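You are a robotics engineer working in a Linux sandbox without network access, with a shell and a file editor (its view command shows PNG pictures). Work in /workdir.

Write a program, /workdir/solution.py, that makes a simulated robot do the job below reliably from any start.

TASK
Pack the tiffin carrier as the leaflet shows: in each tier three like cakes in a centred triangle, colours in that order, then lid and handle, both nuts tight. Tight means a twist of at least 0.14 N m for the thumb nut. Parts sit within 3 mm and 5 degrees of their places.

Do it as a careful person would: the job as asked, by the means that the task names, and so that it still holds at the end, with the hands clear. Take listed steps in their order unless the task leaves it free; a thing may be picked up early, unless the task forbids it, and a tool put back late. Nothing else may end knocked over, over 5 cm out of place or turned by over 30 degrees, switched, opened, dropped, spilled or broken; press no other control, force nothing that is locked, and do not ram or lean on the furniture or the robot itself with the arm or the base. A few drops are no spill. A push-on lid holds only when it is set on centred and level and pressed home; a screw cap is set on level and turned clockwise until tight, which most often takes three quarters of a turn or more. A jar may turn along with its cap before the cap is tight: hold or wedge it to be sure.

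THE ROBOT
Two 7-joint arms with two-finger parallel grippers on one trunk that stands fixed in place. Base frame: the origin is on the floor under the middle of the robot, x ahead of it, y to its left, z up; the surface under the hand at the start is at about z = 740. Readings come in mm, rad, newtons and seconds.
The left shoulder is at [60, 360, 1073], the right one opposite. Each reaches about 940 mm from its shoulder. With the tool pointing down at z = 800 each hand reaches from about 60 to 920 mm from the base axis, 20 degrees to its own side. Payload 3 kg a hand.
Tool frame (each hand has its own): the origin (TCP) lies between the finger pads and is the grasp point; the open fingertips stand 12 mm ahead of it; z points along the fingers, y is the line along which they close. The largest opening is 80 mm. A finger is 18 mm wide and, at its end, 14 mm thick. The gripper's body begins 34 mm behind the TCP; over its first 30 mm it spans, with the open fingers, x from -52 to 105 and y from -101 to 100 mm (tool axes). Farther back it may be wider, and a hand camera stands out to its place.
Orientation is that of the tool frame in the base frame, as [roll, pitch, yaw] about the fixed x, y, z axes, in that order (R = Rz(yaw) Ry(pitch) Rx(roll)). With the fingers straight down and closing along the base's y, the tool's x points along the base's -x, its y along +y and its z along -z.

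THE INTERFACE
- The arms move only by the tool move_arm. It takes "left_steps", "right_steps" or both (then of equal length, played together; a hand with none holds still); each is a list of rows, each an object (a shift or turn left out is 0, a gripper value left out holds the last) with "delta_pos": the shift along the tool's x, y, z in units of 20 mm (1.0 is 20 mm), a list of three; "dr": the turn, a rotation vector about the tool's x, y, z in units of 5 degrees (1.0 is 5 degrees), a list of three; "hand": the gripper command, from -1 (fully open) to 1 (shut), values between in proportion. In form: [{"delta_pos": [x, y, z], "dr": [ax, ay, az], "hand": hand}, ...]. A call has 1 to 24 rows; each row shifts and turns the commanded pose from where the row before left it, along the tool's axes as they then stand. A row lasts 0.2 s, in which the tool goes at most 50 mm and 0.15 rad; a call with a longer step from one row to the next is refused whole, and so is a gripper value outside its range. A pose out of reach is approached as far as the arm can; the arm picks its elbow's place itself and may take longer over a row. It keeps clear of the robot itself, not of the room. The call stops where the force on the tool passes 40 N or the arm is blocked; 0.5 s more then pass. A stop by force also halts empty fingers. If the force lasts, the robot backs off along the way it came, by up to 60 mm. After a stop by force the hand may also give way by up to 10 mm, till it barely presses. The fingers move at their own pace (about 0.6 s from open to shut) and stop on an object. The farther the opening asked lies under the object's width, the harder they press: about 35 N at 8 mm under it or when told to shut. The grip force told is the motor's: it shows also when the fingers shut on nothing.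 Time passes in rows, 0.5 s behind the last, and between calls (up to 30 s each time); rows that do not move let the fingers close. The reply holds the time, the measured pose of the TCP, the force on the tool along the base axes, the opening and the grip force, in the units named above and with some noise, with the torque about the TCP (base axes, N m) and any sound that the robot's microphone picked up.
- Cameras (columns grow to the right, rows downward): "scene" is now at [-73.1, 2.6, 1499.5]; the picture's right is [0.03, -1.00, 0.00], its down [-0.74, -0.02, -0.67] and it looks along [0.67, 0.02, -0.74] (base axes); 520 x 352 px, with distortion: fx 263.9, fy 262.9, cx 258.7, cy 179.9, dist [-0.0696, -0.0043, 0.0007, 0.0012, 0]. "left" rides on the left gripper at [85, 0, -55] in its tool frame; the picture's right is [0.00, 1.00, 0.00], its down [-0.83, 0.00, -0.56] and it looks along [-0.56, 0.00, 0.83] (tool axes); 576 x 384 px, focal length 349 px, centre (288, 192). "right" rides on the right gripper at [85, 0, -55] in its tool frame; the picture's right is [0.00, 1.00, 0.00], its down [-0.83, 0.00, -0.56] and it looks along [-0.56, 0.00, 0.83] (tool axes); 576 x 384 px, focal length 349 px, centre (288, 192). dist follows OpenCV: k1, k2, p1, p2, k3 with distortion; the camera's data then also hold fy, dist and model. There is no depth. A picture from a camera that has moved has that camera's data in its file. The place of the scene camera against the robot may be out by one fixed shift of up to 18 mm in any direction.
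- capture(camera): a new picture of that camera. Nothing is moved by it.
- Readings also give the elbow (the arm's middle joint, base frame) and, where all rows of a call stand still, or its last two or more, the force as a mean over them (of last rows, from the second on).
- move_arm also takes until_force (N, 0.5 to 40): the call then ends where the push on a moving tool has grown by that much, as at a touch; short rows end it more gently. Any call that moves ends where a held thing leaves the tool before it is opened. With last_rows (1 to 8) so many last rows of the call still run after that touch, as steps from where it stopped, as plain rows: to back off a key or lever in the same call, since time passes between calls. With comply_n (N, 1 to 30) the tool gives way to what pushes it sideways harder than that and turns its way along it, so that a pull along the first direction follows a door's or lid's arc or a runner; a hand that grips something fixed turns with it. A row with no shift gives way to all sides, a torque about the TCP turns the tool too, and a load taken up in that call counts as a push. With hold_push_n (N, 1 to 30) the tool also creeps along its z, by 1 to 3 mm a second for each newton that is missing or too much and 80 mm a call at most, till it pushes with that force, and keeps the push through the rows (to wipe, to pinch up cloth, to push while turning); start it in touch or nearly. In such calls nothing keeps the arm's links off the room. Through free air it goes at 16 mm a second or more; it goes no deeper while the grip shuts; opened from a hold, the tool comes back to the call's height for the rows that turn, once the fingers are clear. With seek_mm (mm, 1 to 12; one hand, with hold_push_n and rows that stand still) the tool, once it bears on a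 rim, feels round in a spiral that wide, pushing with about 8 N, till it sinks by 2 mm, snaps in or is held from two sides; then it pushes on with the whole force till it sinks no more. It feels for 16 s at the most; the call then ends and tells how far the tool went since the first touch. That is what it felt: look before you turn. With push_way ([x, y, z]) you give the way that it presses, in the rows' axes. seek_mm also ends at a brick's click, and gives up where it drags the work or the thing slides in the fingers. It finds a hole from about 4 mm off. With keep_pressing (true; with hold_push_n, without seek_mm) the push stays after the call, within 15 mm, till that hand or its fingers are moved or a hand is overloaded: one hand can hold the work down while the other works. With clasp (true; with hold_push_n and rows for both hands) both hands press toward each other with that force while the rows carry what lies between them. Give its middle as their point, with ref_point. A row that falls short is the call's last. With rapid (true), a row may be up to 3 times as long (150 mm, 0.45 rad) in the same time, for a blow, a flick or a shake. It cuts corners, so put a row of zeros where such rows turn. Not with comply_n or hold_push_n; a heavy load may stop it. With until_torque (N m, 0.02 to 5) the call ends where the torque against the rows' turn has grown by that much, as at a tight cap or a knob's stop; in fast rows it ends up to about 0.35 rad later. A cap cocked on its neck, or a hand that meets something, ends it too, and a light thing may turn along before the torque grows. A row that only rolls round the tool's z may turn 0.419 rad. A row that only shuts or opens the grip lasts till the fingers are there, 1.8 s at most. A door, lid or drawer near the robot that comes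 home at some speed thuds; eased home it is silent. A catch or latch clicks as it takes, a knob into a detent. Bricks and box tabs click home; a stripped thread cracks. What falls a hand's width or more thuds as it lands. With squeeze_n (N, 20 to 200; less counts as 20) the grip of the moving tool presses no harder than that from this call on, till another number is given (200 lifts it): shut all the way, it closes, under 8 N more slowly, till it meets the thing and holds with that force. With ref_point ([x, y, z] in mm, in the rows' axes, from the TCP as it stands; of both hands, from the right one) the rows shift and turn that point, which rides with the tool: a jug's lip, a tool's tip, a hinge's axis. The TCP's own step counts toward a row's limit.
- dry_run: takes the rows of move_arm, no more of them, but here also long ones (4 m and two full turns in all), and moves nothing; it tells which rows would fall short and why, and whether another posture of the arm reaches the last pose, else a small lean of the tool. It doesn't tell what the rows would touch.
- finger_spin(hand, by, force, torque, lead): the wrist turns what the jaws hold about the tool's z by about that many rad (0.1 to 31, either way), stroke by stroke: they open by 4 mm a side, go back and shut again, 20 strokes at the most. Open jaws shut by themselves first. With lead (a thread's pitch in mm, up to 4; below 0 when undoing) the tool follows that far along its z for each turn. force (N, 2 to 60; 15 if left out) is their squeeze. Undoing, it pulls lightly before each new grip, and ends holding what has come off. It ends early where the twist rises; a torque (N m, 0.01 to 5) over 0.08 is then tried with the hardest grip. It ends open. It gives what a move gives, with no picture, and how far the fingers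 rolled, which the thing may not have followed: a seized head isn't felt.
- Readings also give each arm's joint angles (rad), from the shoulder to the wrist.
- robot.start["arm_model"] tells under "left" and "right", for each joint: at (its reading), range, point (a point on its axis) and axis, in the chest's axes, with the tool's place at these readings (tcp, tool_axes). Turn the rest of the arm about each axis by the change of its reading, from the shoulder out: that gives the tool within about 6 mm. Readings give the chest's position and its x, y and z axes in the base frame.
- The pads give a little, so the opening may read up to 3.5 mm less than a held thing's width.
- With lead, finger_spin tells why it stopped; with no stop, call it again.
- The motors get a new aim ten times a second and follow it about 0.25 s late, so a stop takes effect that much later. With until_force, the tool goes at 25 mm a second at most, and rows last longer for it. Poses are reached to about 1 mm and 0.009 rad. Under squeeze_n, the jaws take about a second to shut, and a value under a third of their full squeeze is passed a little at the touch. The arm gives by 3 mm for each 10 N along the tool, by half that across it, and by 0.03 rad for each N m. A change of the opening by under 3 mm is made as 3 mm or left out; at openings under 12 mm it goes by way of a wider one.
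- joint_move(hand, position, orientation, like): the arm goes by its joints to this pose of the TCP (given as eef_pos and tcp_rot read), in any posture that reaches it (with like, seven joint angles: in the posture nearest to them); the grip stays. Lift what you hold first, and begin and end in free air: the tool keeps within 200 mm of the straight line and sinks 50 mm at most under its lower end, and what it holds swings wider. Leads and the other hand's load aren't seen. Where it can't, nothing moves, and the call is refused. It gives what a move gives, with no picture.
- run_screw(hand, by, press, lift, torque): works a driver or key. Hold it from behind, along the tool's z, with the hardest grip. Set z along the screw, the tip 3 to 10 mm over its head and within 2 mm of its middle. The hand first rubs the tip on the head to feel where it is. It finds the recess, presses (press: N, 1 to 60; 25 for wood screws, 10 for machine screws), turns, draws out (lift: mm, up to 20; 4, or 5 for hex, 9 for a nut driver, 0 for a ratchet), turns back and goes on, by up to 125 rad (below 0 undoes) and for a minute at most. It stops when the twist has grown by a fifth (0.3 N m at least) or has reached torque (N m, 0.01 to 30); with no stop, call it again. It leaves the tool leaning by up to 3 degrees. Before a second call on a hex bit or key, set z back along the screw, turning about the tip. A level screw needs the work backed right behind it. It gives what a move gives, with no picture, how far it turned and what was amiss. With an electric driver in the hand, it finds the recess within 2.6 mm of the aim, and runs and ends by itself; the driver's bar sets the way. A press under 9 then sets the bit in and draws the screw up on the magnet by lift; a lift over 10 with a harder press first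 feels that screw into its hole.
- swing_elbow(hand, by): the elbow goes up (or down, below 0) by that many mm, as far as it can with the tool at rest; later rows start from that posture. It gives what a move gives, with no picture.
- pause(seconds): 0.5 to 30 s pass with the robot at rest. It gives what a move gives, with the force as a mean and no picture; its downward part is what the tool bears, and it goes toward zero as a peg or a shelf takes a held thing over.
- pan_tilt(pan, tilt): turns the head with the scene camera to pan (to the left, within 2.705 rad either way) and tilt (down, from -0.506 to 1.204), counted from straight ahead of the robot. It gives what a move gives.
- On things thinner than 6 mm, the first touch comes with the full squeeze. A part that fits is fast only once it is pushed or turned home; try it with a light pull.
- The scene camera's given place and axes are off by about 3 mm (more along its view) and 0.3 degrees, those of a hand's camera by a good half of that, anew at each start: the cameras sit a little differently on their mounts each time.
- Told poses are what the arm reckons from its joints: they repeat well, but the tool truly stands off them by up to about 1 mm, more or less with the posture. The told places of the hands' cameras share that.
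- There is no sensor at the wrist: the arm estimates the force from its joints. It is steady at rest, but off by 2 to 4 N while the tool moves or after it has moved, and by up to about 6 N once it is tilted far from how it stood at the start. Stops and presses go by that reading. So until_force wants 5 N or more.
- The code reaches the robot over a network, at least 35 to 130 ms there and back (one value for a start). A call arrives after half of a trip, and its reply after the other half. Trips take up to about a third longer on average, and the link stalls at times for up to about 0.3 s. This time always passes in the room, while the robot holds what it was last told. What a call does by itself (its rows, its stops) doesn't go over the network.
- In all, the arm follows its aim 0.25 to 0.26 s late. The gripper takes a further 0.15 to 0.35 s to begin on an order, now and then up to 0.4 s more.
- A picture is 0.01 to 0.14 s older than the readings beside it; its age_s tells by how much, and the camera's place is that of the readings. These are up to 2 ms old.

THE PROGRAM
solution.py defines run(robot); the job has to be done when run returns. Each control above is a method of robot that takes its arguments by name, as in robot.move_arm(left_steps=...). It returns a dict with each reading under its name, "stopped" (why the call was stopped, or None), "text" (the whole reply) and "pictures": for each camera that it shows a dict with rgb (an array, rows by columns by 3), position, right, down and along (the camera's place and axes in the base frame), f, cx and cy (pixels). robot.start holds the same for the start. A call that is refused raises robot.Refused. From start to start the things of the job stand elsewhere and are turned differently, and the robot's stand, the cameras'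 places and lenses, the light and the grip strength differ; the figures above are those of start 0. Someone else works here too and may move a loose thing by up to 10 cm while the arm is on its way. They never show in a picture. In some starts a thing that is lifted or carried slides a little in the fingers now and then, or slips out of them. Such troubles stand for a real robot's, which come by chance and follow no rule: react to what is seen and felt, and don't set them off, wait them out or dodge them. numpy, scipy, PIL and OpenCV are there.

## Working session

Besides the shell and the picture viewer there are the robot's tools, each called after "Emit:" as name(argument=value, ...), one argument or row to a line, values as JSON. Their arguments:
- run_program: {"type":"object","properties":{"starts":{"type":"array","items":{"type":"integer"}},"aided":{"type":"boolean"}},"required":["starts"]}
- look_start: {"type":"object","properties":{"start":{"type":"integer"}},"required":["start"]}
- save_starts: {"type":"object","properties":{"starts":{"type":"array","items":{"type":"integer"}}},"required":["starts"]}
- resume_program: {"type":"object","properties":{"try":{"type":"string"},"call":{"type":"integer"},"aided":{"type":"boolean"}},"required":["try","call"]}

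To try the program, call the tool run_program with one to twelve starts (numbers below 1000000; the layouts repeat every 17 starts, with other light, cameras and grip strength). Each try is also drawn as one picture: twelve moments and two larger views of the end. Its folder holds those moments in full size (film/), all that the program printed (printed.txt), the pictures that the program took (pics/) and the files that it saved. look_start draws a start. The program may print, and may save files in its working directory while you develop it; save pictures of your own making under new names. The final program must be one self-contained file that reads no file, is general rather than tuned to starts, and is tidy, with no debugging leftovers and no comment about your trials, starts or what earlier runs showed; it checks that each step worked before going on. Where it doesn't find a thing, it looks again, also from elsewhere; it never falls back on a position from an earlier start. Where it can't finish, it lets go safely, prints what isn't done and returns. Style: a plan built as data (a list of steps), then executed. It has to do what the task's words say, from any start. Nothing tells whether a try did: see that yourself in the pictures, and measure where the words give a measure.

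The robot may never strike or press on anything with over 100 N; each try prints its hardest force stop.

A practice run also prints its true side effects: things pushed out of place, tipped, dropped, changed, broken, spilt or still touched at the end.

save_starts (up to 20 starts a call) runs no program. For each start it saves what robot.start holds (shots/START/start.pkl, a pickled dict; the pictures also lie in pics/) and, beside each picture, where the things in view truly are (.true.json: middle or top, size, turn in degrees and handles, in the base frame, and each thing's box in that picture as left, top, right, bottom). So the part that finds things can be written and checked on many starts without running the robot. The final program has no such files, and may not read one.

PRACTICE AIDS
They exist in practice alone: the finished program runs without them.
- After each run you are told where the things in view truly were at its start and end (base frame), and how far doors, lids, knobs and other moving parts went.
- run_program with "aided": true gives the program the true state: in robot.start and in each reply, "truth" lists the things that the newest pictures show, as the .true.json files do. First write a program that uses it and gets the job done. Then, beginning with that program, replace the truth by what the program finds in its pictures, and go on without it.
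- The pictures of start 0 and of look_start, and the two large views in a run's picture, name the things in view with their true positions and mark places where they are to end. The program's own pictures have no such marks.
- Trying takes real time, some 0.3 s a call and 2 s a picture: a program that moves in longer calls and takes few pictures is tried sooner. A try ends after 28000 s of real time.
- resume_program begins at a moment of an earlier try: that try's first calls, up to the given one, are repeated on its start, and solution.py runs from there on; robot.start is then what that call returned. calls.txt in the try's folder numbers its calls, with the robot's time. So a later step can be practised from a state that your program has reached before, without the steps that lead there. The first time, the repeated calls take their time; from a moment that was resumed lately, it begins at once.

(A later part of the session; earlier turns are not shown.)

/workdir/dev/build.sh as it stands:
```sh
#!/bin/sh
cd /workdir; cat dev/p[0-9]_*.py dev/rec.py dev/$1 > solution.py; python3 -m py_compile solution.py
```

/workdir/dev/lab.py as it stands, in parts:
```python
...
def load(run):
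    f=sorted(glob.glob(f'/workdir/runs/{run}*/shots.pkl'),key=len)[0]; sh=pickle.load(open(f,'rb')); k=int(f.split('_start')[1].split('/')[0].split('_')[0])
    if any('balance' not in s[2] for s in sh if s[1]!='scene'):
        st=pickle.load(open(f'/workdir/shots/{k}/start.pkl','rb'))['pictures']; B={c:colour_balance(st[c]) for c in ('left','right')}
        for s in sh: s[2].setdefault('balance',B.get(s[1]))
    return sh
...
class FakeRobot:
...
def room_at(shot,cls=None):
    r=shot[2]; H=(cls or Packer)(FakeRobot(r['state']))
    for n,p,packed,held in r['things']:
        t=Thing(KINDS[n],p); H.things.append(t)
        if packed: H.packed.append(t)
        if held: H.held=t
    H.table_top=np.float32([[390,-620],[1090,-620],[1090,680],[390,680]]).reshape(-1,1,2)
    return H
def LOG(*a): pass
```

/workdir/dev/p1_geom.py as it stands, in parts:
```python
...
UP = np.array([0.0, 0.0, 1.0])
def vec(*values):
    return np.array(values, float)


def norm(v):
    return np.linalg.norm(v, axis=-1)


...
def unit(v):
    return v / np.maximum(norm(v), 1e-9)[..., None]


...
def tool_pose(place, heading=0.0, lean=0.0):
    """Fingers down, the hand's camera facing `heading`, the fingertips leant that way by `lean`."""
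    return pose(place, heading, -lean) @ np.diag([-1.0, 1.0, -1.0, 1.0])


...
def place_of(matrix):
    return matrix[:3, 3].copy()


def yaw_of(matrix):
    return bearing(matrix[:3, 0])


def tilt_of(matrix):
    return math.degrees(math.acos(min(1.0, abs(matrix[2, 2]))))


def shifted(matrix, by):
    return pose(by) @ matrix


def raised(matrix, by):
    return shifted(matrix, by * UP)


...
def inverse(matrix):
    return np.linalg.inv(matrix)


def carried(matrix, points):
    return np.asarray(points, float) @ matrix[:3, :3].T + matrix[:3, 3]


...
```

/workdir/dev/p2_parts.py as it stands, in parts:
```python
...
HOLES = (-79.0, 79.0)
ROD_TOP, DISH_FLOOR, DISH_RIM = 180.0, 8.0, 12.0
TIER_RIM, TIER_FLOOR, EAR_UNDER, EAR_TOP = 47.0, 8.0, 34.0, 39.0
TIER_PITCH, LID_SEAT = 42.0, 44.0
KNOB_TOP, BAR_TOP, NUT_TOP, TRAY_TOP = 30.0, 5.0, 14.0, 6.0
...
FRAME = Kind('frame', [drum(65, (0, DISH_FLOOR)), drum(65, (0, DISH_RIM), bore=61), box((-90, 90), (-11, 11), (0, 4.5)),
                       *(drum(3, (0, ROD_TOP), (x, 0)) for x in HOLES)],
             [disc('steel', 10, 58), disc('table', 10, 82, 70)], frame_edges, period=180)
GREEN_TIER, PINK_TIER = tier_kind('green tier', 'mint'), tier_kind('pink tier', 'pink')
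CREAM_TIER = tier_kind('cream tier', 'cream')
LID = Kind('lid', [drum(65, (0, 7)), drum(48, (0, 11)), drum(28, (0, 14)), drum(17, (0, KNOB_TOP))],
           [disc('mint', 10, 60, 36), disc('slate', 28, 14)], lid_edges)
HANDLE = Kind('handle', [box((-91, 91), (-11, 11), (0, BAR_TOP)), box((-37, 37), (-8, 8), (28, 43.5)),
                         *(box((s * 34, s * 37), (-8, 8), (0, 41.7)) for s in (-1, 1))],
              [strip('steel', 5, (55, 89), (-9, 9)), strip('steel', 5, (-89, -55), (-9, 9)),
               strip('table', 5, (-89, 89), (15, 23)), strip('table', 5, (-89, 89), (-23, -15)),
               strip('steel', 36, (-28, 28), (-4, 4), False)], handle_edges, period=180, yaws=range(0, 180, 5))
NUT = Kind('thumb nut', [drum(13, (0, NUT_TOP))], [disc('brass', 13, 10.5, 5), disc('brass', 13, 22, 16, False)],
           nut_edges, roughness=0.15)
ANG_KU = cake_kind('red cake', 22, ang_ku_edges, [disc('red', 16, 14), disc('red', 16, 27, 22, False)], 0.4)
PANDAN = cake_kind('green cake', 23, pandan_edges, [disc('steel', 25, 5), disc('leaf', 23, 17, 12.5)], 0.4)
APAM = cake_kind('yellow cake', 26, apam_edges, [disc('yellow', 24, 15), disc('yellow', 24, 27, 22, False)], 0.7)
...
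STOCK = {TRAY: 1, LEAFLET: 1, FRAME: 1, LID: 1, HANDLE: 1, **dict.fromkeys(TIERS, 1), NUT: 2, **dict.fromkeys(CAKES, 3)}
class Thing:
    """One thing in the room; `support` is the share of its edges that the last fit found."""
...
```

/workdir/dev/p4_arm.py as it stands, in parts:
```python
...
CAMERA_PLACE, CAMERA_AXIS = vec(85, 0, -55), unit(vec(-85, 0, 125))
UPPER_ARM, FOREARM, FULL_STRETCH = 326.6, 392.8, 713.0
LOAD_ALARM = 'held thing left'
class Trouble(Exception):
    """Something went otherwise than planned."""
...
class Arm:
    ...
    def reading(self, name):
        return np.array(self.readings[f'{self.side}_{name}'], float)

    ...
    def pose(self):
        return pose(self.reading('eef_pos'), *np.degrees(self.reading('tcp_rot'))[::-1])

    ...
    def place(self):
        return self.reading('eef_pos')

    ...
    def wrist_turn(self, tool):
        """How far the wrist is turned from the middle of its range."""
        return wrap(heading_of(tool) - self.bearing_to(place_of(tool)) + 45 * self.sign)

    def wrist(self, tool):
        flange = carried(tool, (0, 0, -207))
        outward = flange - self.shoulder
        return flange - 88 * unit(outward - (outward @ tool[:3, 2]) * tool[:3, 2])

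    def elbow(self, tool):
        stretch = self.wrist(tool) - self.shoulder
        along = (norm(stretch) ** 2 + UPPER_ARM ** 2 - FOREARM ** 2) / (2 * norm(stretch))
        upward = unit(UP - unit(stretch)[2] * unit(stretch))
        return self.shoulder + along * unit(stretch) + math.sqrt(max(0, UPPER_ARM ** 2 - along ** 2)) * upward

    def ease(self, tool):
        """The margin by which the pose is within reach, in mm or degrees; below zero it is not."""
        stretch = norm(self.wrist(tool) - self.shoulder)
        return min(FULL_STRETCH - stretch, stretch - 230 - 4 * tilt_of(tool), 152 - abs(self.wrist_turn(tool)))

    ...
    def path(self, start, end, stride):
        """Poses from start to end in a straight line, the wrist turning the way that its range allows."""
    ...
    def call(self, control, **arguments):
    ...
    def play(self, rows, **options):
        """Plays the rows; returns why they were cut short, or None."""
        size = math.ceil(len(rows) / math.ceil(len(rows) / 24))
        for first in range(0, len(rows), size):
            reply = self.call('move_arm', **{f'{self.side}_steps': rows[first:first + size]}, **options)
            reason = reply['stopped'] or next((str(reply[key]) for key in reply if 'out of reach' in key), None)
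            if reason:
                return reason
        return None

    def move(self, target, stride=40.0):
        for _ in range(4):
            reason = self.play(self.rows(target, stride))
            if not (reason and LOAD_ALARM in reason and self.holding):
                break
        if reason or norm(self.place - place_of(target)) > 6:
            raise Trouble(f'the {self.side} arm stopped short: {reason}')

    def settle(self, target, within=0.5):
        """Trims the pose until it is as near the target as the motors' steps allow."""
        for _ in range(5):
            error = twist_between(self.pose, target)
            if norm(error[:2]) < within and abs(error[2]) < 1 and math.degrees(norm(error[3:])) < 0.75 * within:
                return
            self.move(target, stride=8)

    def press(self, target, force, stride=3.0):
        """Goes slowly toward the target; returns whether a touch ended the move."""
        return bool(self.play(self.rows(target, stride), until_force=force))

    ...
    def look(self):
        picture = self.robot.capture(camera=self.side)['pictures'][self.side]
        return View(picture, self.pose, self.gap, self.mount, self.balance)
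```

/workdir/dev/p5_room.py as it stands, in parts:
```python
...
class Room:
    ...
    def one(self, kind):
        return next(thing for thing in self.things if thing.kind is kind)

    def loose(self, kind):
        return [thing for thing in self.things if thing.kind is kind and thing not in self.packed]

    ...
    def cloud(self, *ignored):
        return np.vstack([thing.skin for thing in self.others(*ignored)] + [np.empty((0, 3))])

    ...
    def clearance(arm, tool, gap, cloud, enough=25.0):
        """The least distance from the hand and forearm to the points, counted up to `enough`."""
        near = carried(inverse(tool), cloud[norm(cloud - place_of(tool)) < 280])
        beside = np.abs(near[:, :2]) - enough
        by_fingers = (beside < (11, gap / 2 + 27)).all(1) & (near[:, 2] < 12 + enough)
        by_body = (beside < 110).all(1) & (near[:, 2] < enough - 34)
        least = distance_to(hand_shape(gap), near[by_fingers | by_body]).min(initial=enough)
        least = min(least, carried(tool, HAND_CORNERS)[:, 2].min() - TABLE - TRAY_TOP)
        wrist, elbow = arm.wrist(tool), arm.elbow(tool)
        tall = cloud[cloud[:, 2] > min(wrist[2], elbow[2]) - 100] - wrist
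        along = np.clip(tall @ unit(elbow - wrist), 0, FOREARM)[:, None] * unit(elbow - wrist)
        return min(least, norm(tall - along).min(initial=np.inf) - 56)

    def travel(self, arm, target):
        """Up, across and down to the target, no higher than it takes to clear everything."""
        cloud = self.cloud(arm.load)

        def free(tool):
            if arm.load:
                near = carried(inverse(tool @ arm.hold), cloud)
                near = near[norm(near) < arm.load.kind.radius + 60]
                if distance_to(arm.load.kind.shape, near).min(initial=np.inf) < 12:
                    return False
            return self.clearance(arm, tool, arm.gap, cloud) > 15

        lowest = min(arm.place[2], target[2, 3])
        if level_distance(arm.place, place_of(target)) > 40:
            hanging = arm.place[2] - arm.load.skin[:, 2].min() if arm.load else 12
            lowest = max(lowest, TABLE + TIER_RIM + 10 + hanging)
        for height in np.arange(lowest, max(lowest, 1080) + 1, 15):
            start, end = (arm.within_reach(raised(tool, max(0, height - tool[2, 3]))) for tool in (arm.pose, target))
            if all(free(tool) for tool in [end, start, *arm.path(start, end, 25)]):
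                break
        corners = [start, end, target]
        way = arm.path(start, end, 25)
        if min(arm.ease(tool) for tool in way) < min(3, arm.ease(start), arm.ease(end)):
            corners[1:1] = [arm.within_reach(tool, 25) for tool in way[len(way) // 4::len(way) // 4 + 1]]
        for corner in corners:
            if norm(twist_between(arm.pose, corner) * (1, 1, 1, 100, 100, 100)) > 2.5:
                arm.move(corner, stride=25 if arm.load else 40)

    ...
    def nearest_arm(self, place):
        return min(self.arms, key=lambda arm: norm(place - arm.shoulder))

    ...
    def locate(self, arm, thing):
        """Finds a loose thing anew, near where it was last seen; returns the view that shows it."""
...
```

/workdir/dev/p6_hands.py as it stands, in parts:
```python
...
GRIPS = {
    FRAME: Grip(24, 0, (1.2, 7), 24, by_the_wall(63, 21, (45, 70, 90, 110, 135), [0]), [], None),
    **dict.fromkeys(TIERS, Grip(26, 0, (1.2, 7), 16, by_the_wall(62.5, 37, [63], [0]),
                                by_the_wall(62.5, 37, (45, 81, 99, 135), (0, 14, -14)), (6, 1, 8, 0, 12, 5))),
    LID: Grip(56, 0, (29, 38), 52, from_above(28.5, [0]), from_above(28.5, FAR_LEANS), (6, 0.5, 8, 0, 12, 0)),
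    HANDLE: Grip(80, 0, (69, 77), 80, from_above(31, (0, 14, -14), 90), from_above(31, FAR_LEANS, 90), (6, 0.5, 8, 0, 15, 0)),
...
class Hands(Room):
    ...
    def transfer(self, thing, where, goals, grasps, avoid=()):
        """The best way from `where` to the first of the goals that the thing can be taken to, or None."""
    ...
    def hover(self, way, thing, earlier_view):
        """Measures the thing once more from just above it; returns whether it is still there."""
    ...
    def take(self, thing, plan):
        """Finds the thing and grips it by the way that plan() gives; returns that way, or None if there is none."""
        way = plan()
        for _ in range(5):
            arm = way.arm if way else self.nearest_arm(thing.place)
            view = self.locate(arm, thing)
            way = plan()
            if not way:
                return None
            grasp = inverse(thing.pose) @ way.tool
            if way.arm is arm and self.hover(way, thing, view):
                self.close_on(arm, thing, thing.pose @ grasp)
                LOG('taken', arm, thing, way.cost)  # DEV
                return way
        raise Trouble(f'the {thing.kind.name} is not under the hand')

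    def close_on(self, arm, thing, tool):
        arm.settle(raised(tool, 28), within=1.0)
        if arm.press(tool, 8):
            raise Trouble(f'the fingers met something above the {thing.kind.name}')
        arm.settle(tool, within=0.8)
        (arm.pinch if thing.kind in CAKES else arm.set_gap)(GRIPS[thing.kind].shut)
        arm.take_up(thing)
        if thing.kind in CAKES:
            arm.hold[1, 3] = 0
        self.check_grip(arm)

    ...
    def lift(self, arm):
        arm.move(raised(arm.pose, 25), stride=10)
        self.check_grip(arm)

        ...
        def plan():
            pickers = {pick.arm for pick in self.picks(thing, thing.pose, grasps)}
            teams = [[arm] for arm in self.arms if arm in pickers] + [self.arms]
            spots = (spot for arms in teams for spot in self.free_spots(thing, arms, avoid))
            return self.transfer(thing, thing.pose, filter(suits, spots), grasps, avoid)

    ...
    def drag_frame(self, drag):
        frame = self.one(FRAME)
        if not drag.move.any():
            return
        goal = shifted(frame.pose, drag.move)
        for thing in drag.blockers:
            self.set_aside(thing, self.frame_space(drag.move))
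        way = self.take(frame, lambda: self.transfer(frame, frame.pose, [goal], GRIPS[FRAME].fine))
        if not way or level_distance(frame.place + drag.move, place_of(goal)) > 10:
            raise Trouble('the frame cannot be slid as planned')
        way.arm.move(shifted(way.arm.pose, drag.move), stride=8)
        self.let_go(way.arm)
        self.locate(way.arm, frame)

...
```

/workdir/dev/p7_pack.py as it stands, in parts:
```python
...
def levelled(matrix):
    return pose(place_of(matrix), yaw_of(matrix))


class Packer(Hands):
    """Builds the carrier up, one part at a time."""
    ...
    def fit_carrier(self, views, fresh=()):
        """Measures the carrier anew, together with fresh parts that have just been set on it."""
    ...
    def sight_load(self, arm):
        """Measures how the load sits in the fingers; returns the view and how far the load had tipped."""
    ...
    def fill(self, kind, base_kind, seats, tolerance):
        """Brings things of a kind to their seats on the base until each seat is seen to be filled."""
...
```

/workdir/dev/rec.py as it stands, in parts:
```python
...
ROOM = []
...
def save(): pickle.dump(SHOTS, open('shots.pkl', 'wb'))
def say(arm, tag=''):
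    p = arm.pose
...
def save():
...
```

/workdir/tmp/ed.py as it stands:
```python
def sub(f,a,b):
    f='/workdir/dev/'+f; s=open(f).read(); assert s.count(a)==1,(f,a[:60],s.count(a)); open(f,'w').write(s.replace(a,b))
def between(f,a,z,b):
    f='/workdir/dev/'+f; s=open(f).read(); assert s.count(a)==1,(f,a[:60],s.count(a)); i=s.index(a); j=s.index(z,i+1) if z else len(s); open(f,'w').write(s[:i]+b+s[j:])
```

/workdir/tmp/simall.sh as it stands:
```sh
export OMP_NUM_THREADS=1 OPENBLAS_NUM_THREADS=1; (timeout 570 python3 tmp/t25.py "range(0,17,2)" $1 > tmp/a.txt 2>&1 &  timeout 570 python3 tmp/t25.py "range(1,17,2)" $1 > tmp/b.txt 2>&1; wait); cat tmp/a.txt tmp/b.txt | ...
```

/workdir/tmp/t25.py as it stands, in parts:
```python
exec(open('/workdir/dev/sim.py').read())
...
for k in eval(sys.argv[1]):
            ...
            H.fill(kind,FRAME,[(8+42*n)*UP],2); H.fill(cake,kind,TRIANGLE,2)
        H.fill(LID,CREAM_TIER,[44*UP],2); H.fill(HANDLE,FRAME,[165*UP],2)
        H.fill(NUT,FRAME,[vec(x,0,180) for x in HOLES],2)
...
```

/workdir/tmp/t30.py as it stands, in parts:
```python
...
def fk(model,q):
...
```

```bash
cd /workdir; python - <<'E'
exec(open('tmp/ed.py').read())
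sub('p2_parts.py','TIER_PITCH, LID_SEAT = 42.0, 44.0','TIER_PITCH, LID_SEAT = 42.0, 42.0')
between('p5_room.py','        wrist, elbow = arm.wrist(tool), arm.elbow(tool)\n','    def travel','''        return min(least, arm.forearm_clearance(tool, cloud))

''')
sub('p4_arm.py','''    def ease(self, tool):''','''    def forearm_clearance(self, tool, cloud):
        """The least distance from the forearm, whose joint stands out on the inner side, to the points."""
        wrist = self.wrist(tool)
        along = unit(self.elbow(tool) - wrist)
        inward = self.sign * unit(np.cross(tool[:3, 2], along))
        axes = np.c_[along, inward, np.cross(along, inward)]
        local = (cloud[cloud[:, 2] > wrist[2] - 180] - wrist) @ axes
        beyond = local - np.clip(local, (0, -15, 0), (FOREARM, 110, 0))
        return norm(beyond).min(initial=np.inf) - 54 - 0.4 * tilt_of(tool)

    def ease(self, tool):''')
sub('p4_arm.py',"next((str(reply[key]) for key in reply if 'out of reach' in key), None)","next((key for key in reply if 'out of reach' in key or 'leant on' in key), None)")
between('p6_hands.py','        way = plan()\n        for _ in range(5):','    def close_on','''        way = plan()
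        for looked_before in range(5):
            arm, known = way.arm if way else self.nearest_arm(thing.place), thing.place
            view = self.locate(arm, thing)
            if looked_before and norm(thing.place - known) < 6:
                way = way._replace(tool=shifted(way.tool, thing.place - known))
            else:
                way = plan()
            if not way:
                return None
            grasp = inverse(thing.pose) @ way.tool
            if way.arm is arm and self.hover(way, thing, view):
                self.close_on(arm, thing, thing.pose @ grasp)
                LOG('taken', arm, thing, way.cost)  # DEV
                return way
        raise Trouble(f'the {thing.kind.name} is not under the hand')

''')
sub('p6_hands.py','''        way.arm.move(shifted(way.arm.pose, drag.move), stride=8)
''','''        gripped = way.arm.pose
        for shift in (3 * UP, 3 * UP + drag.move, drag.move):
            way.arm.move(shifted(gripped, shift), stride=8)
''')
E
python - <<'E'
exec(open('/workdir/dev/lab.py').read())
sh=load('032_start4'); H=room_at(sh[25]); arm=H.arms[0]; tool=arm.pose
w=arm.wrist(tool); print(arm.sign*unit(np.cross(tool[:3,2],unit(arm.elbow(tool)-w))))
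for dz in (30,15,0,-15): print(arm.forearm_clearance(raised(tool,dz),H.one(FRAME).skin))
sh=load('032_start3'); H=room_at(sh[31]); arm=H.arms[0]; tool=arm.pose
for dz in (30,15,0,-15): print(arm.forearm_clearance(raised(tool,dz),H.one(FRAME).skin))
E
```

```text
[ 0.27  0.93 -0.24]
33.221005840166434
20.13836961512407
7.770033500675757
-3.440287655694677
-17.232864631353525
-19.248240446897082
-18.56050327329338
-17.486542765972313
```

```bash
cd /workdir; sed -i 's/inward = self.sign \* unit(np.cross(tool\[:3, 2\], along))/inward = self.sign * unit(np.cross(along, tool[:3, 2]))/' dev/p4_arm.py
python - <<'E'
exec(open('/workdir/dev/lab.py').read())
sh=load('032_start4'); H=room_at(sh[25]); arm=H.arms[0]; tool=arm.pose
for dz in (30,15,0,-15): print(arm.forearm_clearance(raised(tool,dz),H.one(FRAME).skin))
sh=load('032_start3'); H=room_at(sh[31]); arm=H.arms[0]; tool=arm.pose
for dz in (30,15,0,-15,-50): print(arm.forearm_clearance(raised(tool,dz),H.one(FRAME).skin))
exec(open('tmp/t30.py').read().split('if __name__')[0])
M=pickle.load(open(f'/workdir/shots/3/start.pkl','rb'))['arm_model']
pts,axs,tcp=fk(M['left'],arm.reading('joint angles')); rod=carried(H.one(FRAME).pose,[(79,0,180),(-79,0,180)]); W=pts[5]; f=axs[4]
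print('wrist',W,arm.wrist(tool),'axis5',f,'axis6',axs[5],'rod rel: along',(rod-W)@f,'side',(rod-W)@axs[5],'perp',(rod-W)@np.cross(f,axs[5]),rod, arm.reading('joint angles'),pts[3],arm.elbow(tool))
E
```

```text
30.525821048268206
16.059746711068208
1.6225021195512195
-12.763310504163451
-66.14284627721091
-65.2645188027084
-64.59374233712457
-64.19053697834897
-64.95360305744748Traceback (most recent call last):
  File "<stdin>", line 8, in <module>
  File "/workdir/dev/p5_room.py", line 38, in one
    return next(thing for thing in self.things if thing.kind is kind)
StopIteration
```

```bash
cd /workdir; python - <<'E'
exec(open('tmp/t30.py').read().split('if __name__')[0])
sh=load('032_start3'); H=room_at(sh[31]); arm=H.arms[0]; tool=arm.pose
M=pickle.load(open(f'/workdir/shots/3/start.pkl','rb'))['arm_model']
pts,axs,tcp=fk(M['left'],arm.reading('joint angles')); rod=carried(H.one(FRAME).pose,[(79,0,180),(-79,0,180)]); W=pts[5]; f=axs[4]
print('wrist',W,arm.wrist(tool),'axis5',f,'axis6',axs[5],'rod rel: along',(rod-W)@f,'side',(rod-W)@axs[5],'perp',(rod-W)@np.cross(f,axs[5]),rod, arm.reading('joint angles'),pts[3],arm.elbow(tool),tool)
E
```

```text
wrist [700.45 106.12 940.6 ] [672.89  80.02 913.29] axis5 [-0.74  0.38  0.56] axis6 [0.67 0.32 0.67] rod rel: along [72.48  8.73] side [-41.18 -88.18] perp [ 72.16 -64.56] [[624.97 183.34 918.35]
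 [629.73  25.41 918.15]] [ 0.27  1.27  0.21  0.92 -1.19  0.41 -1.9 ] [ 368.82  255.1  1089.31] [ 356.37  224.61 1095.48] [[  0.71  -0.01   0.7  865.9 ]
 [ -0.01  -1.    -0.    22.2 ]
 [  0.7   -0.    -0.71 813.3 ]
 [  0.     0.     0.     1.  ]]
```

```bash
cd /workdir; python - <<'E'
exec(open('tmp/ed.py').read())
between('p4_arm.py','    def wrist(self, tool):','    def ease(self, tool):','''    def wrist(self, tool, forearm=None):
        """The wrist's centre for a forearm that points this way; by default as near the shoulder as it can be."""
        flange = carried(tool, (0, 0, -207))
        outward = flange - self.shoulder if forearm is None else forearm
        return flange - 88 * unit(outward - (outward @ tool[:3, 2]) * tool[:3, 2])

    def forearm(self, wrist):
        """The way that the forearm points with the elbow up."""
        stretch, outward = norm(wrist - self.shoulder), unit(wrist - self.shoulder)
        dip = math.acos(min(1.0, (stretch ** 2 + FOREARM ** 2 - UPPER_ARM ** 2) / (2 * stretch * FOREARM))) + ELBOW_KINK
        return math.cos(dip) * outward - math.sin(dip) * unit(UP - outward[2] * outward)

    def forearm_clearance(self, tool, cloud):
        """The least distance from the points to the forearm, whose joint stands out on the inner side."""
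        along = self.forearm(self.wrist(tool))
        wrist = self.wrist(tool, along)
        inward = self.sign * unit(np.cross(tool[:3, 2], along))
        local = (cloud[cloud[:, 2] > wrist[2] - 180] - wrist) @ np.c_[along, inward, np.cross(along, inward)]
        beyond = local - np.clip(local, (-FOREARM, -15, 0), (0, 110, 0))
        return norm(beyond).min(initial=np.inf) - 54 - 0.4 * tilt_of(tool)

''')
sub('p4_arm.py','UPPER_ARM, FOREARM, FULL_STRETCH = 326.6, 392.8, 713.0','UPPER_ARM, FOREARM, FULL_STRETCH, ELBOW_KINK = 326.6, 392.8, 713.0, math.radians(12)')
E
cat > tmp/t31.py <<'E'
exec(open('tmp/t30.py').read().split('if __name__')[0])
for run,k in (('032_start4',4),('032_start3',3)):
    sh=load(run); M=pickle.load(open(f'/workdir/shots/{k}/start.pkl','rb'))['arm_model']
    E=[]
    for i,s in enumerate(sh):
        H=room_at(s); arm=H.arms[s[1]=='right']; pts,axs,tcp=fk(M[arm.side],arm.reading('joint angles')); tool=arm.pose
        along=arm.forearm(arm.wrist(tool)); w=arm.wrist(tool,along); inward=arm.sign*unit(np.cross(tool[:3,2],along))
        a=axs[5]*np.sign(axs[5]@inward)
        E.append((i,arm.sign,tilt_of(tool),arm.ease(tool),*(pts[5]-w),*(pts[5]+110*a-w-110*inward),inward[1]*arm.sign))
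    E=np.array(E); print(np.percentile(np.abs(E[:,4:10]),[50,90,100],axis=0),E[:,-1].max()); print(E[np.argsort(np.minimum(E[:,6],E[:,9]))[:6]].round(1)); print(E[E[:,2]>30].round(1))
E
python tmp/t31.py
```

```text
[[ 0.65  2.17  0.34  2.05  2.85  0.6 ]
 [ 4.36  8.12  1.53  6.61 12.8   1.61]
 [ 6.16 19.74  5.87 18.89 25.53 14.87]] -0.8081524115945642
[[ 35.    1.   24.   18.8   6.2  19.7  -5.9 -18.9  25.5 -14.9  -0.9]
 [ 25.    1.   23.7  18.6   2.9  11.1  -3.4  -9.3  13.1  -7.5  -0.9]
 [ 15.    1.   13.7  46.6  -4.3  -7.   -1.8   3.6 -12.1  -0.   -0.8]
 [ 11.    1.   14.   48.   -4.4  -7.   -1.7   3.7 -12.5   0.1  -0.8]
 [ 17.    1.    7.9  74.7   1.5  -7.4  -0.2  10.3  -5.8  -1.6  -1. ]
 [ 24.    1.   14.2  48.7  -6.  -10.2  -1.3   6.6 -18.2   1.6  -0.8]]
[]
[[ 7.05 11.76  0.68  5.83 21.48  2.18]
 [19.19 32.08  4.64 28.6  48.98 11.37]
 [37.09 60.27 12.36 54.7  91.44 47.35]] -0.14703856245386865
[[ 26.    1.   35.1   9.7  19.1  60.3  -1.8 -43.1  78.3 -47.4  -1. ]
 [ 62.    1.   22.1 117.7 -19.5 -25.  -12.4  15.3 -49.5 -17.7  -0.6]
 [ 82.    1.   21.8 117.8 -19.1 -24.1 -11.1  13.7 -47.7 -16.3  -0.6]
 [ 74.    1.   21.9 118.  -17.8 -22.2 -10.6  12.9 -44.7 -15.7  -0.6]
 [ 56.    1.   22.  117.6 -17.4 -20.7  -9.2  11.6 -42.3 -14.3  -0.6]
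 [ 61.    1.   22.2  69.7  -7.9 -28.7  -0.1  24.5 -37.6 -14.1  -0.9]]
[[ 26.    1.   35.1   9.7  19.1  60.3  -1.8 -43.1  78.3 -47.4  -1. ]
 [ 31.    1.   44.8  20.5 -10.4  -3.3 -10.4  -7.2 -22.   -7.3  -0.1]]
```

```bash
cd /workdir; cat > tmp/t31.py <<'E'
exec(open('tmp/t30.py').read().split('if __name__')[0])
import glob
E=[]
for f in sorted(glob.glob('runs/0[23]*_start*/shots.pkl')):
    run=f.split('/')[1]; k=int(run.split('start')[1].split('_')[0])
    if not os.path.exists(f'/workdir/shots/{k}/start.pkl'): continue
    try: sh=load(run)
    except Exception: continue
    M=pickle.load(open(f'/workdir/shots/{k}/start.pkl','rb'))['arm_model']
    for i,s in enumerate(sh):
        if 'things' not in s[2]: continue
        H=Packer(FakeRobot(s[2]['state'])); arm=H.arms[s[1]=='right']; pts,axs,tcp=fk(M[arm.side],arm.reading('joint angles')); tool=arm.pose
        o=unit(pts[5]-arm.shoulder); up=unit(UP-o[2]*o); e=pts[3]-arm.shoulder
        sw=math.degrees(math.atan2(e@np.cross(o,up),e@up))*arm.sign
        E.append((int(run[:3]),i,arm.sign,tilt_of(tool),arm.ease(tool),sw,tool[2,3],arm.wrist_turn(tool)))
E=np.array(E); print(len(E),np.percentile(E[:,5],[0,1,10,50,90,99,100])); print(E[np.argsort(-abs(E[:,5]))[:12]].round(0)); print(E[E[:,3]>28].round(0))
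E
python tmp/t31.py
```

```text
730 [-58.12 -51.34 -29.89 -12.31   3.29  39.64  46.14]
[[  30.   99.    1.   25.   20.  -58.  986.   55.]
 [  30.  101.    1.   22.   31.  -57.  975.   55.]
 [  30.  102.    1.   22.  104.  -56.  976.  -34.]
 [  30.   57.    1.   14.   60.  -55.  811.  -92.]
 [  30.  100.    1.   25.  100.  -54.  988.  -34.]
 [  29.  176.    1.    0.  136.  -53.  902.  -16.]
 [  30.   86.    1.   25.   19.  -52.  986.   55.]
 [  30.   88.    1.   22.   31.  -52.  976.   55.]
 [  32.  112.    1.    0.   49.  -51.  827. -103.]
 [  30.   89.    1.   22.  103.  -50.  976.  -34.]
 [  32.   94.    1.    7.  107.  -49.  870.  -45.]
 [  32.   93.    1.    7.  108.  -48.  957.  -44.]]
[[  32.   26.    1.   35.   10.  -38.  808. -142.]
 [  32.   31.    1.   45.   21.  -12.  813. -113.]]
```

```bash
cd /workdir; python - <<'E'
exec(open('tmp/ed.py').read())
between('p4_arm.py','    def forearm(self, wrist):','    def ease(self, tool):','''    def forearms(self, tool):
        """The ways that the forearm may point, as the arm swings its elbow to either side of upright."""
        wrist = self.wrist(tool)
        stretch, outward = norm(wrist - self.shoulder), unit(wrist - self.shoulder)
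        dip = math.acos(min(1.0, (stretch ** 2 + FOREARM ** 2 - UPPER_ARM ** 2) / (2 * stretch * FOREARM))) + ELBOW_KINK
        upward = unit(UP - outward[2] * outward)
        sideways = np.cross(outward, upward)
        return [math.cos(dip) * outward - math.sin(dip) * unit(upward + swing * sideways) for swing in (-0.8, 0, 0.8)]

    def forearm_clearance(self, tool, cloud):
        """The least distance from the points to the forearm, whose joint stands out on the inner side."""
        least, tall = np.inf, cloud[cloud[:, 2] > self.wrist(tool)[2] - 110 - tilt_of(tool)]
        for along in self.forearms(tool) if len(tall) else ():
            inward = self.sign * unit(np.cross(tool[:3, 2], along))
            local = (tall - self.wrist(tool, along)) @ np.c_[along, inward, np.cross(along, inward)]
            least = min(least, norm(local - np.clip(local, (-FOREARM, 0, 0), (0, 100, 0))).min())
        return least - 54 - 0.15 * tilt_of(tool)

''')
E
python - <<'E'
exec(open('/workdir/dev/lab.py').read())
sh=load('032_start4'); H=room_at(sh[25]); arm=H.arms[0]; tool=arm.pose
for dz in (30,15,0,-15): print(arm.forearm_clearance(raised(tool,dz),H.one(FRAME).skin))
sh=load('032_start3'); H=room_at(sh[31]); arm=H.arms[0]; tool=arm.pose
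for dz in (30,15,0,-15,-50): print(arm.forearm_clearance(raised(tool,dz),H.one(FRAME).skin))
E
sed -i 's/\[44\*UP\]/[42*UP]/; s/\[165\*UP\]/[164*UP]/' tmp/t25.py; sed -i 's/timeout 570/timeout 3000/g' tmp/simall.sh; (sh tmp/simall.sh > tmp/simall.out 2>&1 &)
```

```text
33.67166255111156
19.946192989609603
6.67104794856866
-6.205289737721092
-43.05104986738849
-56.02972985925469
-60.57281955209962
-60.599728041886685
-60.229857796105634
```

```bash
cd /workdir; tail -3 runs/032_start3/calls.txt; cat > tmp/restore.py <<'E'
exec(open('/workdir/dev/lab.py').read())
sh=load(sys.argv[1]); i=int(sys.argv[2]); r=sh[i][2]
per={c:next(s[2] for s in sh[:i+1 or None][::-1] if s[1]==c) for c in ('left','right')}
print('STATE =',repr(dict(things=[(n,np.round(p,5).tolist(),a,b) for n,p,a,b in r['things']],mount={c:per[c]['mount'].tolist() for c in per},balance={c:np.array(per[c]['balance']).tolist() for c in per})))
print('''def restored(robot):
    pics = robot.start.setdefault('pictures', {})
    for c in ('left', 'right'): pics.setdefault(c, {'rgb': np.zeros((8, 8, 3), np.uint8)})
    H = Packer(robot); ROOM.append(H); K = {k.name: k for k in STOCK}; order = [FRAME, GREEN_TIER, ANG_KU, PINK_TIER, PANDAN, CREAM_TIER, APAM, LID, HANDLE, NUT]
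    for n, p, packed, held in STATE['things']:
        t = Thing(K[n], np.array(p)); t.support, t.seen = 1, 100; H.things.append(t)
        if packed: H.packed.append(t)
    H.packed.sort(key=lambda t: order.index(t.kind))
    for a in H.arms: a.mount, a.balance = np.array(STATE['mount'][a.side]), np.array(STATE['balance'][a.side])
    H.table_top = np.float32([[390, -620], [1090, -620], [1090, 680], [390, 680]]).reshape(-1, 1, 2)
    return H
''')
E
python tmp/restore.py 032_start3 -1 > dev/state3.py
cat > dev/e5_body.py <<'E'
def nut_truth(robot, arm, tag):
    r = robot.capture(camera=arm.side)
    print('   ', tag, [{k: v for k, v in t.items() if k not in ('box', 'size', 'name')} for t in r['truth'] if 'nut' in t['name'] or 'frame' in t['name']])
def run(robot):
    H = restored(robot); frame = H.one(FRAME)
    try:
        seat = max((vec(x, 0, ROD_TOP) for x in HOLES), key=lambda s: carried(frame.pose, s)[1])
        nut = max(H.loose(NUT), key=lambda t: t.place[1])
        way = H.take(nut, lambda: H.transfer(nut, nut.pose, [levelled(frame.pose) @ pose(seat)], GRIPS[NUT].fine)); arm = way.arm
        H.lift(arm)
        def over(height, turn):
            top = carried(frame.pose, seat * (1, 1, 0)) + height * UP
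            tool = min((tool_pose(top, yaw_of(frame.pose) + flip) for flip in (0, 180)), key=lambda t: abs(arm.wrist_turn(t)))
            tool = tool @ pose(yaw=turn)
            return shifted(tool, top - place_of(tool @ arm.hold))
        H.travel(arm, over(ROD_TOP + 14, -45))
        H.fit_carrier([H.sight_load(arm)[0]]); say(arm, 'above'); nut_truth(robot, arm, 'above'); print(nut.place, carried(frame.pose, seat))
        arm.settle(over(ROD_TOP + 6, -45), within=0.45); H.sight_load(arm); say(arm, 'aligned'); nut_truth(robot, arm, 'aligned'); print(nut.place, carried(frame.pose, seat))
        print(arm.press(over(ROD_TOP - 8, -45), 6, stride=1.5)); say(arm, 'pressed'); arm.look(); nut_truth(robot, arm, 'pressed'); print(nut.place)
        for k in range(2):
            r = arm.call('finger_spin', hand=arm.side, by=6.28, force=15, torque=0.2, lead=1.0); say(arm, 'spun'); print(r['text'][:700] if k == 0 else {k: v for k, v in r.items() if not k.startswith(('left_', 'right_', 'truth', 'text', 'chest'))}); arm.look(); nut_truth(robot, arm, 'spun')
    except Trouble as e:
        print('TROUBLE', e)
    finally:
        save()
E
cat dev/state3.py dev/e5_body.py > dev/e5.py; sh dev/build.sh e5.py; cat tmp/a.txt tmp/b.txt | cut -c1-300
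```

```text
714 1297.0 s move_arm
715 1297.1 s capture
716 1297.4 s capture
1 FAIL there is no way to fetch the pink tier [ 725.15 -183.52  739.82] 64s cpu 34s (99, '') green tier[683 250]>[540 480] DRAG[-30.  60.]
```

Emit:
resume_program(
  try="032_start3",
  call=714,
  aided=true,
)

```text
start 3: the program ran to its end; ended at 1378 s after 28 calls; force stops 1, the hardest at 40 N; side effects: none; picture: runs/034_start3/film.png
truly, at the start (base frame, mm): tiffin frame middle [761.0, 92.0, 830.0], turned -88.0 degrees; tiffin tier middle [811.0, 326.0, 763.0], turned 4.0 degrees; ang ku cake middle [525.0, -186.0, 751.0], turned -134.0 degrees; ang ku cake middle [540.0, -92.0, 754.0], turned 90.0 degrees; ang ku cake middle [609.0, -64.0, 757.0], turned 110.0 degrees; tiffin tier middle [850.0, -154.0, 763.0], turned -7.0 degrees; pandan cup cake middle [809.0, -271.0, 751.0], turned 151.0 degrees; pandan cup cake middle [872.0, 22.0, 751.0], turned -144.0 degrees; pandan cup cake middle [603.0, -175.0, 757.0], turned -107.0 degrees; tiffin tier middle [788.0, 557.0, 763.0], turned -101.0 degrees; apam cake middle [601.0, -343.0, 759.0], turned 25.0 degrees; apam cake middle [547.0, 71.0, 753.0], turned -128.0 degrees; apam cake middle [757.0, -377.0, 753.0], turned -94.0 degrees; tiffin lid middle [600.0, 304.0, 755.0], turned -79.0 degrees; tiffin handle middle [616.0, 95.0, 762.0], turned -88.0 degrees; thumb nut middle [898.0, 168.0, 747.0], turned 61.0 degrees
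truly, at the end (base frame, mm): tiffin frame middle [616.0, 73.0, 830.0], turned -89.0 degrees; tiffin tier middle [616.0, 73.0, 771.0], turned -89.0 degrees; tiffin tier middle [616.0, 73.0, 813.0], turned 91.0 degrees; tiffin tier middle [617.0, 74.0, 855.0], turned -89.0 degrees; tiffin lid middle [618.0, 74.0, 889.0], turned -78.0 degrees; tiffin handle middle [624.0, 477.0, 762.0], turned -43.0 degrees; thumb nut middle [615.0, 152.0, 921.0], turned -175.0 degrees; thumb nut middle [746.0, -315.0, 747.0], turned -139.0 degrees; kuih board middle [625.0, -185.0, 743.0], turned -90.0 degrees; leaflet middle [1058.0, 168.0, 873.0], turned -87.0 degrees
'foot_top_z': [740.0, 920.0]}, {'centre': [616.0, 152.0, 933.0], 'yaw': -174.0, 'tilt': 0, 'foot_top_z': [926.0, 940.0]}, {'centre': [746.0, -315.0, 747.0], 'yaw': -139.0, 'tilt': 0, 'foot_top_z': [740.0, 754.0]}]
[615.09 152.65 926.45] [615.55 152.82 920.02]
True
l pressed [614.9 152.1 930.7] h -44.32 tilt 0.19 F [0.6 1.3 0.2] M [ 0.1  -0.14 -0.12] gap 25.9 grip 24.3 t 1329.5 stopped in row 9 (left hand): the force on the tool changed by as much as was asked; the commanded pose now lies on the row's line, as far along as th
    pressed [{'centre': [617.0, 73.0, 830.0], 'yaw': -89.0, 'tilt': 0, 'foot_top_z': [740.0, 920.0]}, {'centre': [615.0, 152.0, 923.0], 'yaw': -174.0, 'tilt': 0, 'foot_top_z': [916.0, 930.0]}, {'centre': [746.0, -315.0, 747.0], 'yaw': -139.0, 'tilt': 0, 'foot_top_z': [740.0, 754.0]}]
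[614.96 152.83 916.35]
l spun [614.9 151.8 929.4] h -224.23 tilt 0.24 F [ 3.   1.4 -3. ] M [ 0.02  0.42 -0.04] gap 41.0 grip 0.1 t 1349.2 
time: 1349.2
left_eef_pos: [614.9, 151.8, 929.4]
left_tcp_rot: [-3.138, -0.002, -0.772]
left_contact_force: [3.0, 1.4, -3.0]
left_mean force: [2.8, 1.62, -2.82]
left_moment: [0.02, 0.42, -0.04]
left_finger_gap: 41.0
left_grip_force: 0.1
left_joint angles: [-0.637, 0.6, 1.079, 2.011, -0.672, 0.934, -3.115]
left_elbow: [273.0, 427.1, 1312.0]
right_eef_pos: [450.2, -519.0, 1110.5]
right_tcp_rot: [-3.138, -0.003, 3.14]
right_contact_force: [-1.3, 0.1, -0.3]
right_mean force: [-0.89, 0.32, -0.57]
right_moment: [0.06, -0.05, 0.29]
right_finger_gap: 80.0
right_grip_force: 0.1
right_joint angles: [-0.077, -0.429, -0.276, 2.393, -0.127, 1.169, -0.278]
right_elbow: [-0.9, -378.0, 1393.2]
chest positio
    spun [{'centre': [617.0, 73.0, 830.0], 'yaw': -89.0, 'tilt': 0, 'foot_top_z': [740.0, 920.0]}, {'centre': [615.0, 152.0, 922.0], 'yaw': -174.0, 'tilt': 0, 'foot_top_z': [915.0, 929.0]}, {'centre': [746.0, -315.0, 747.0], 'yaw': -139.0, 'tilt': 0, 'foot_top_z': [740.0, 754.0]}]
l spun [614.8 151.9 928.1] h -223.89 tilt 0.12 F [ 0.3  1.4 -1.2] M [-0.04 -0.2   0.12] gap 41.0 grip 0.1 t 1377.8 
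{'stopped': None, 'time': 1377.8, 'head pan, tilt': [0.059, 0.75], 'stops so far': '1, the hardest at 40 N', 'fingers rolled': 6.283, 'strokes': 3, 'pictures': {}}
    spun [{'centre': [616.0, 73.0, 830.0], 'yaw': -89.0, 'tilt': 0, 'foot_top_z': [740.0, 920.0]}, {'centre': [615.0, 152.0, 921.0], 'yaw': -175.0, 'tilt': 0, 'foot_top_z': [914.0, 928.0]}, {'centre': [746.0, -315.0, 747.0], 'yaw': -139.0, 'tilt': 0, 'foot_top_z': [740.0, 754.0]}]
```

```bash
cd /workdir; cat tmp/a.txt tmp/b.txt | sed 's/np.float64//g; s/  */ /g' | cut -c1-330; cat tmp/t26.py
```

```text
0 ok 780s cpu 84s (99, '') thumb nut[858 352]>[760 359]
2 ok 916s cpu 96s (99, '') handle[576 -10]>[740 420] DRAG[-45. 0.] red cake[818 -46]>[ 739 -380] thumb nut[ 793 -150]>[ 740 -259] thumb nut[861 336]>[760 339]
4 FAIL there is no way to fetch the green cake [831.93 15.83 740. ] 95s cpu 14s (99, '') handle[567 36]>[760 439] DRAG[-60. 15.] green tier[720 196]>[720 260]
6 ok 911s cpu 73s (99, '') handle[566 53]>[740 380] DRAG[-30. 0.] green cake[ 672 -446]>[ 760 -440] thumb nut[880 468]>[759 440] thumb nut[ 869 -296]>[ 499 -279]
8 ok 840s cpu 84s (99, '') red cake[796 64]>[740 200] yellow cake[ 652 -165]>[719 199]
10 ok 856s cpu 82s (99, '') red cake[ 485 -265]>[699 219] green cake[ 555 -468]>[ 539 -540] yellow cake[491 -99]>[500 -59]
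12 FAIL there is no way to fetch the thumb nut [890.8 -63.06 739.98] 821s cpu 58s (99, '') handle[590 118]>[660 399] DRAG[-75. 0.] red cake[ 700 -310]>[ 659 -500]
14 ok 823s cpu 59s (99, '') handle[523 65]>[560 380] DRAG[-45. 0.] green cake[ 611 -274]>[480 80]
16 ok 823s cpu 88s (99, '') green cake[ 540 -289]>[ 640 -159] yellow cake[ 399 -397]>[ 639 -160]
1 FAIL there is no way to fetch the pink tier [ 725.15 -183.52 739.82] 64s cpu 34s (99, '') green tier[683 250]>[540 480] DRAG[-30. 60.]
3 FAIL there is no way to fetch the green cake [871.95 22.05 740. ] 85s cpu 10s (99, '') green tier[809 325]>[620 480] DRAG[ 15. 135.] handle[614 94]>[620 140]
5 ok 819s cpu 88s (99, '') DRAG[ 0. -30.] thumb nut[771 -8]>[ 660 -140]
7 ok 802s cpu 76s (99, '') DRAG[-45. 0.] yellow cake[ 498 -399]>[620 239]
9 ok 1004s cpu 89s (99, '') lid[574 363]>[819 540] handle[559 164]>[ 719 -340] DRAG[-105. 180.] thumb nut[876 101]>[780 240] green cake[482 216]>[540 519] DRAG[ -15. -135.] thumb nut[ 840 -212]>[ 740 -220]
11 ok 881s cpu 93s (99, '') thumb nut[749 -52]>[ 760 -300] red cake[ 447 -285]>[719 199] yellow cake[ 608 -327]>[739 179]
13 ok 843s cpu 83s (99, '') handle[587 142]>[739 459] green cake[680 16]>[520 220] DRAG[-90. -60.]
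15 ok 938s cpu 72s (99, '') handle[623 51]>[640 340] DRAG[-75. 30.] red cake[ 861 -105]>[ 760 -380] green cake[ 711 -460]>[ 720 -539] green cake[ 590 -451]>[ 600 -540] thumb nut[873 340]>[760 339]
exec(open('/workdir/dev/sim.py').read())
def failed(k):
    H=make(k); H.things=[]
    for n,p,pk in pickle.load(open(f'/workdir/tmp/fail{k}.pkl','rb')):
        H.things.append(Thing(KINDS[n],p)); 
        if pk: H.packed.append(H.things[-1])
    return H
for k,name,xy in ((0,'handle',(503,96)),(6,'handle',(566,54)),(2,'red cake',(818,-46)),(4,'green cake',(832,16)),(3,'pink tier',(850,-155)),(10,'pink tier',(855,-196))):
    H=failed(k); t=min(H.loose(KINDS[name]),key=lambda t:norm(t.place[:2]-xy)); g=GRIPS[t.kind]; cloud=H.cloud(t)
    print(k,name,'yaw %.0f'%yaw_of(t.pose),'frame',H.one(FRAME).place,'leaflet',H.one(LEAFLET).place,'spots',[len(list(H.free_spots(t,a))) for a in ([H.nearest_arm(t.place)],H.arms)])
    for arm in H.arms:
        R=[]
        for gi,grasp in enumerate(g.fine+g.rough):
            for turn in range(0,360,t.kind.period or 10):
                tool=t.pose@pose(yaw=turn)@grasp; e=min(arm.ease(tool),arm.ease(raised(tool,60)))
                if e>-15: R.append((min(e-5,H.clearance(arm,tool,g.opened,cloud,12)),gi,round(wrap(heading_of(tool))),round(tilt_of(tool)),round(e)))
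        print('   ',arm.side,[(round(r[0],1),*r[1:]) for r in sorted(R)[::-1][:4]])
```

```bash
cd /workdir; cat > dev/e5_body.py <<'E'
def nut_truth(robot, arm, tag):
    r = robot.capture(camera=arm.side)
    print('   ', tag, [{k: v for k, v in t.items() if k not in ('box', 'size', 'name', 'centre')} for t in r['truth'] if ('nut' in t['name'] or 'frame' in t['name'] or 'handle' in t['name']) and t['foot_top_z'][1] > 800])
def run(robot):
    H = restored(robot); frame = H.one(FRAME); handle = H.one(HANDLE)
    try:
        H.packed.remove(handle); handle.pose = pose((624, 477, 740), -43)
        H.fill(HANDLE, FRAME, [164 * UP], 2.5); print('handle done', H.arms[0].readings['time'])
        seat = max((vec(x, 0, ROD_TOP) for x in HOLES), key=lambda s: carried(frame.pose, s)[1])
        nut = max(H.loose(NUT), key=lambda t: t.place[1])
        way = H.take(nut, lambda: H.transfer(nut, nut.pose, [levelled(frame.pose) @ pose(seat)], GRIPS[NUT].fine)); arm = way.arm
        H.lift(arm)
        def over(height, turn=-57):
            top = carried(frame.pose, seat * (1, 1, 0)) + height * UP
            tool = min((tool_pose(top, yaw_of(frame.pose) + flip) for flip in (0, 180)), key=lambda t: abs(arm.wrist_turn(t)))
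            tool = tool @ pose(yaw=turn)
            return shifted(tool, top - place_of(tool @ arm.hold))
        H.travel(arm, over(ROD_TOP + 14))
        H.fit_carrier([H.sight_load(arm)[0]])
        arm.settle(over(ROD_TOP + 6), within=0.45); H.sight_load(arm)
        print(arm.press(over(ROD_TOP - 8), 6, stride=1.5)); print(nut.place); start = arm.pose; turned = 0; arm.load = None; stops = 0
        for k in range(30):
            r = arm.call('finger_spin', hand=arm.side, by=2.0, force=15, torque=0.2, lead=1.0); turned += r['fingers rolled']
            if k % 6 == 0 or r['stopped'] or r['fingers rolled'] < 1.95:
                say(arm, 'spun'); print(k, {k: v for k, v in r.items() if not k.startswith(('left', 'right', 'truth', 'text', 'chest', 'head', 'pict', 'stops'))}); nut_truth(robot, arm, 'spun')
            stops += bool(r['stopped'] or r['fingers rolled'] < 1.95)
            if stops == 3: break
            back = raised(start, -turned / 6.283)
            arm.move(back)
        arm.look(); arm.move(raised(arm.pose, 45), stride=12)
    except Trouble as e:
        print('TROUBLE', e)
    finally:
        save()
E
cat dev/state3.py dev/e5_body.py > dev/e5.py; sh dev/build.sh e5.py
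```

```text
(no output)
```

Emit:
resume_program(
  try="032_start3",
  call=714,
  aided=true,
)

```text
start 3: the program ran to its end; ended at 1323 s after 14 calls; force stops 0; side effects: none; picture: runs/035_start3/film.png
truly, at the start (base frame, mm): tiffin frame middle [761.0, 92.0, 830.0], turned -88.0 degrees; tiffin tier middle [811.0, 326.0, 763.0], turned 4.0 degrees; ang ku cake middle [525.0, -186.0, 751.0], turned -134.0 degrees; ang ku cake middle [540.0, -92.0, 754.0], turned 90.0 degrees; ang ku cake middle [609.0, -64.0, 757.0], turned 110.0 degrees; tiffin tier middle [850.0, -154.0, 763.0], turned -7.0 degrees; pandan cup cake middle [809.0, -271.0, 751.0], turned 151.0 degrees; pandan cup cake middle [872.0, 22.0, 751.0], turned -144.0 degrees; pandan cup cake middle [603.0, -175.0, 757.0], turned -107.0 degrees; tiffin tier middle [788.0, 557.0, 763.0], turned -101.0 degrees; apam cake middle [601.0, -343.0, 759.0], turned 25.0 degrees; apam cake middle [547.0, 71.0, 753.0], turned -128.0 degrees; apam cake middle [757.0, -377.0, 753.0], turned -94.0 degrees; tiffin lid middle [600.0, 304.0, 755.0], turned -79.0 degrees; tiffin handle middle [616.0, 95.0, 762.0], turned -88.0 degrees; thumb nut middle [898.0, 168.0, 747.0], turned 61.0 degrees
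truly, at the end (base frame, mm): tiffin frame middle [617.0, 73.0, 830.0], turned -89.0 degrees; tiffin tier middle [616.0, 73.0, 771.0], turned -89.0 degrees; tiffin tier middle [616.0, 73.0, 813.0], turned 91.0 degrees; tiffin tier middle [617.0, 74.0, 855.0], turned -89.0 degrees; tiffin lid middle [618.0, 74.0, 889.0], turned -78.0 degrees; tiffin handle middle [618.0, 472.0, 762.0], turned -44.0 degrees; thumb nut middle [641.0, 600.0, 747.0], turned -149.0 degrees; thumb nut middle [746.0, -315.0, 747.0], turned -139.0 degrees
TROUBLE the left arm stopped short: stopped in row 5 (left hand): the held thing left the tool; the commanded pose is now the measured one
```

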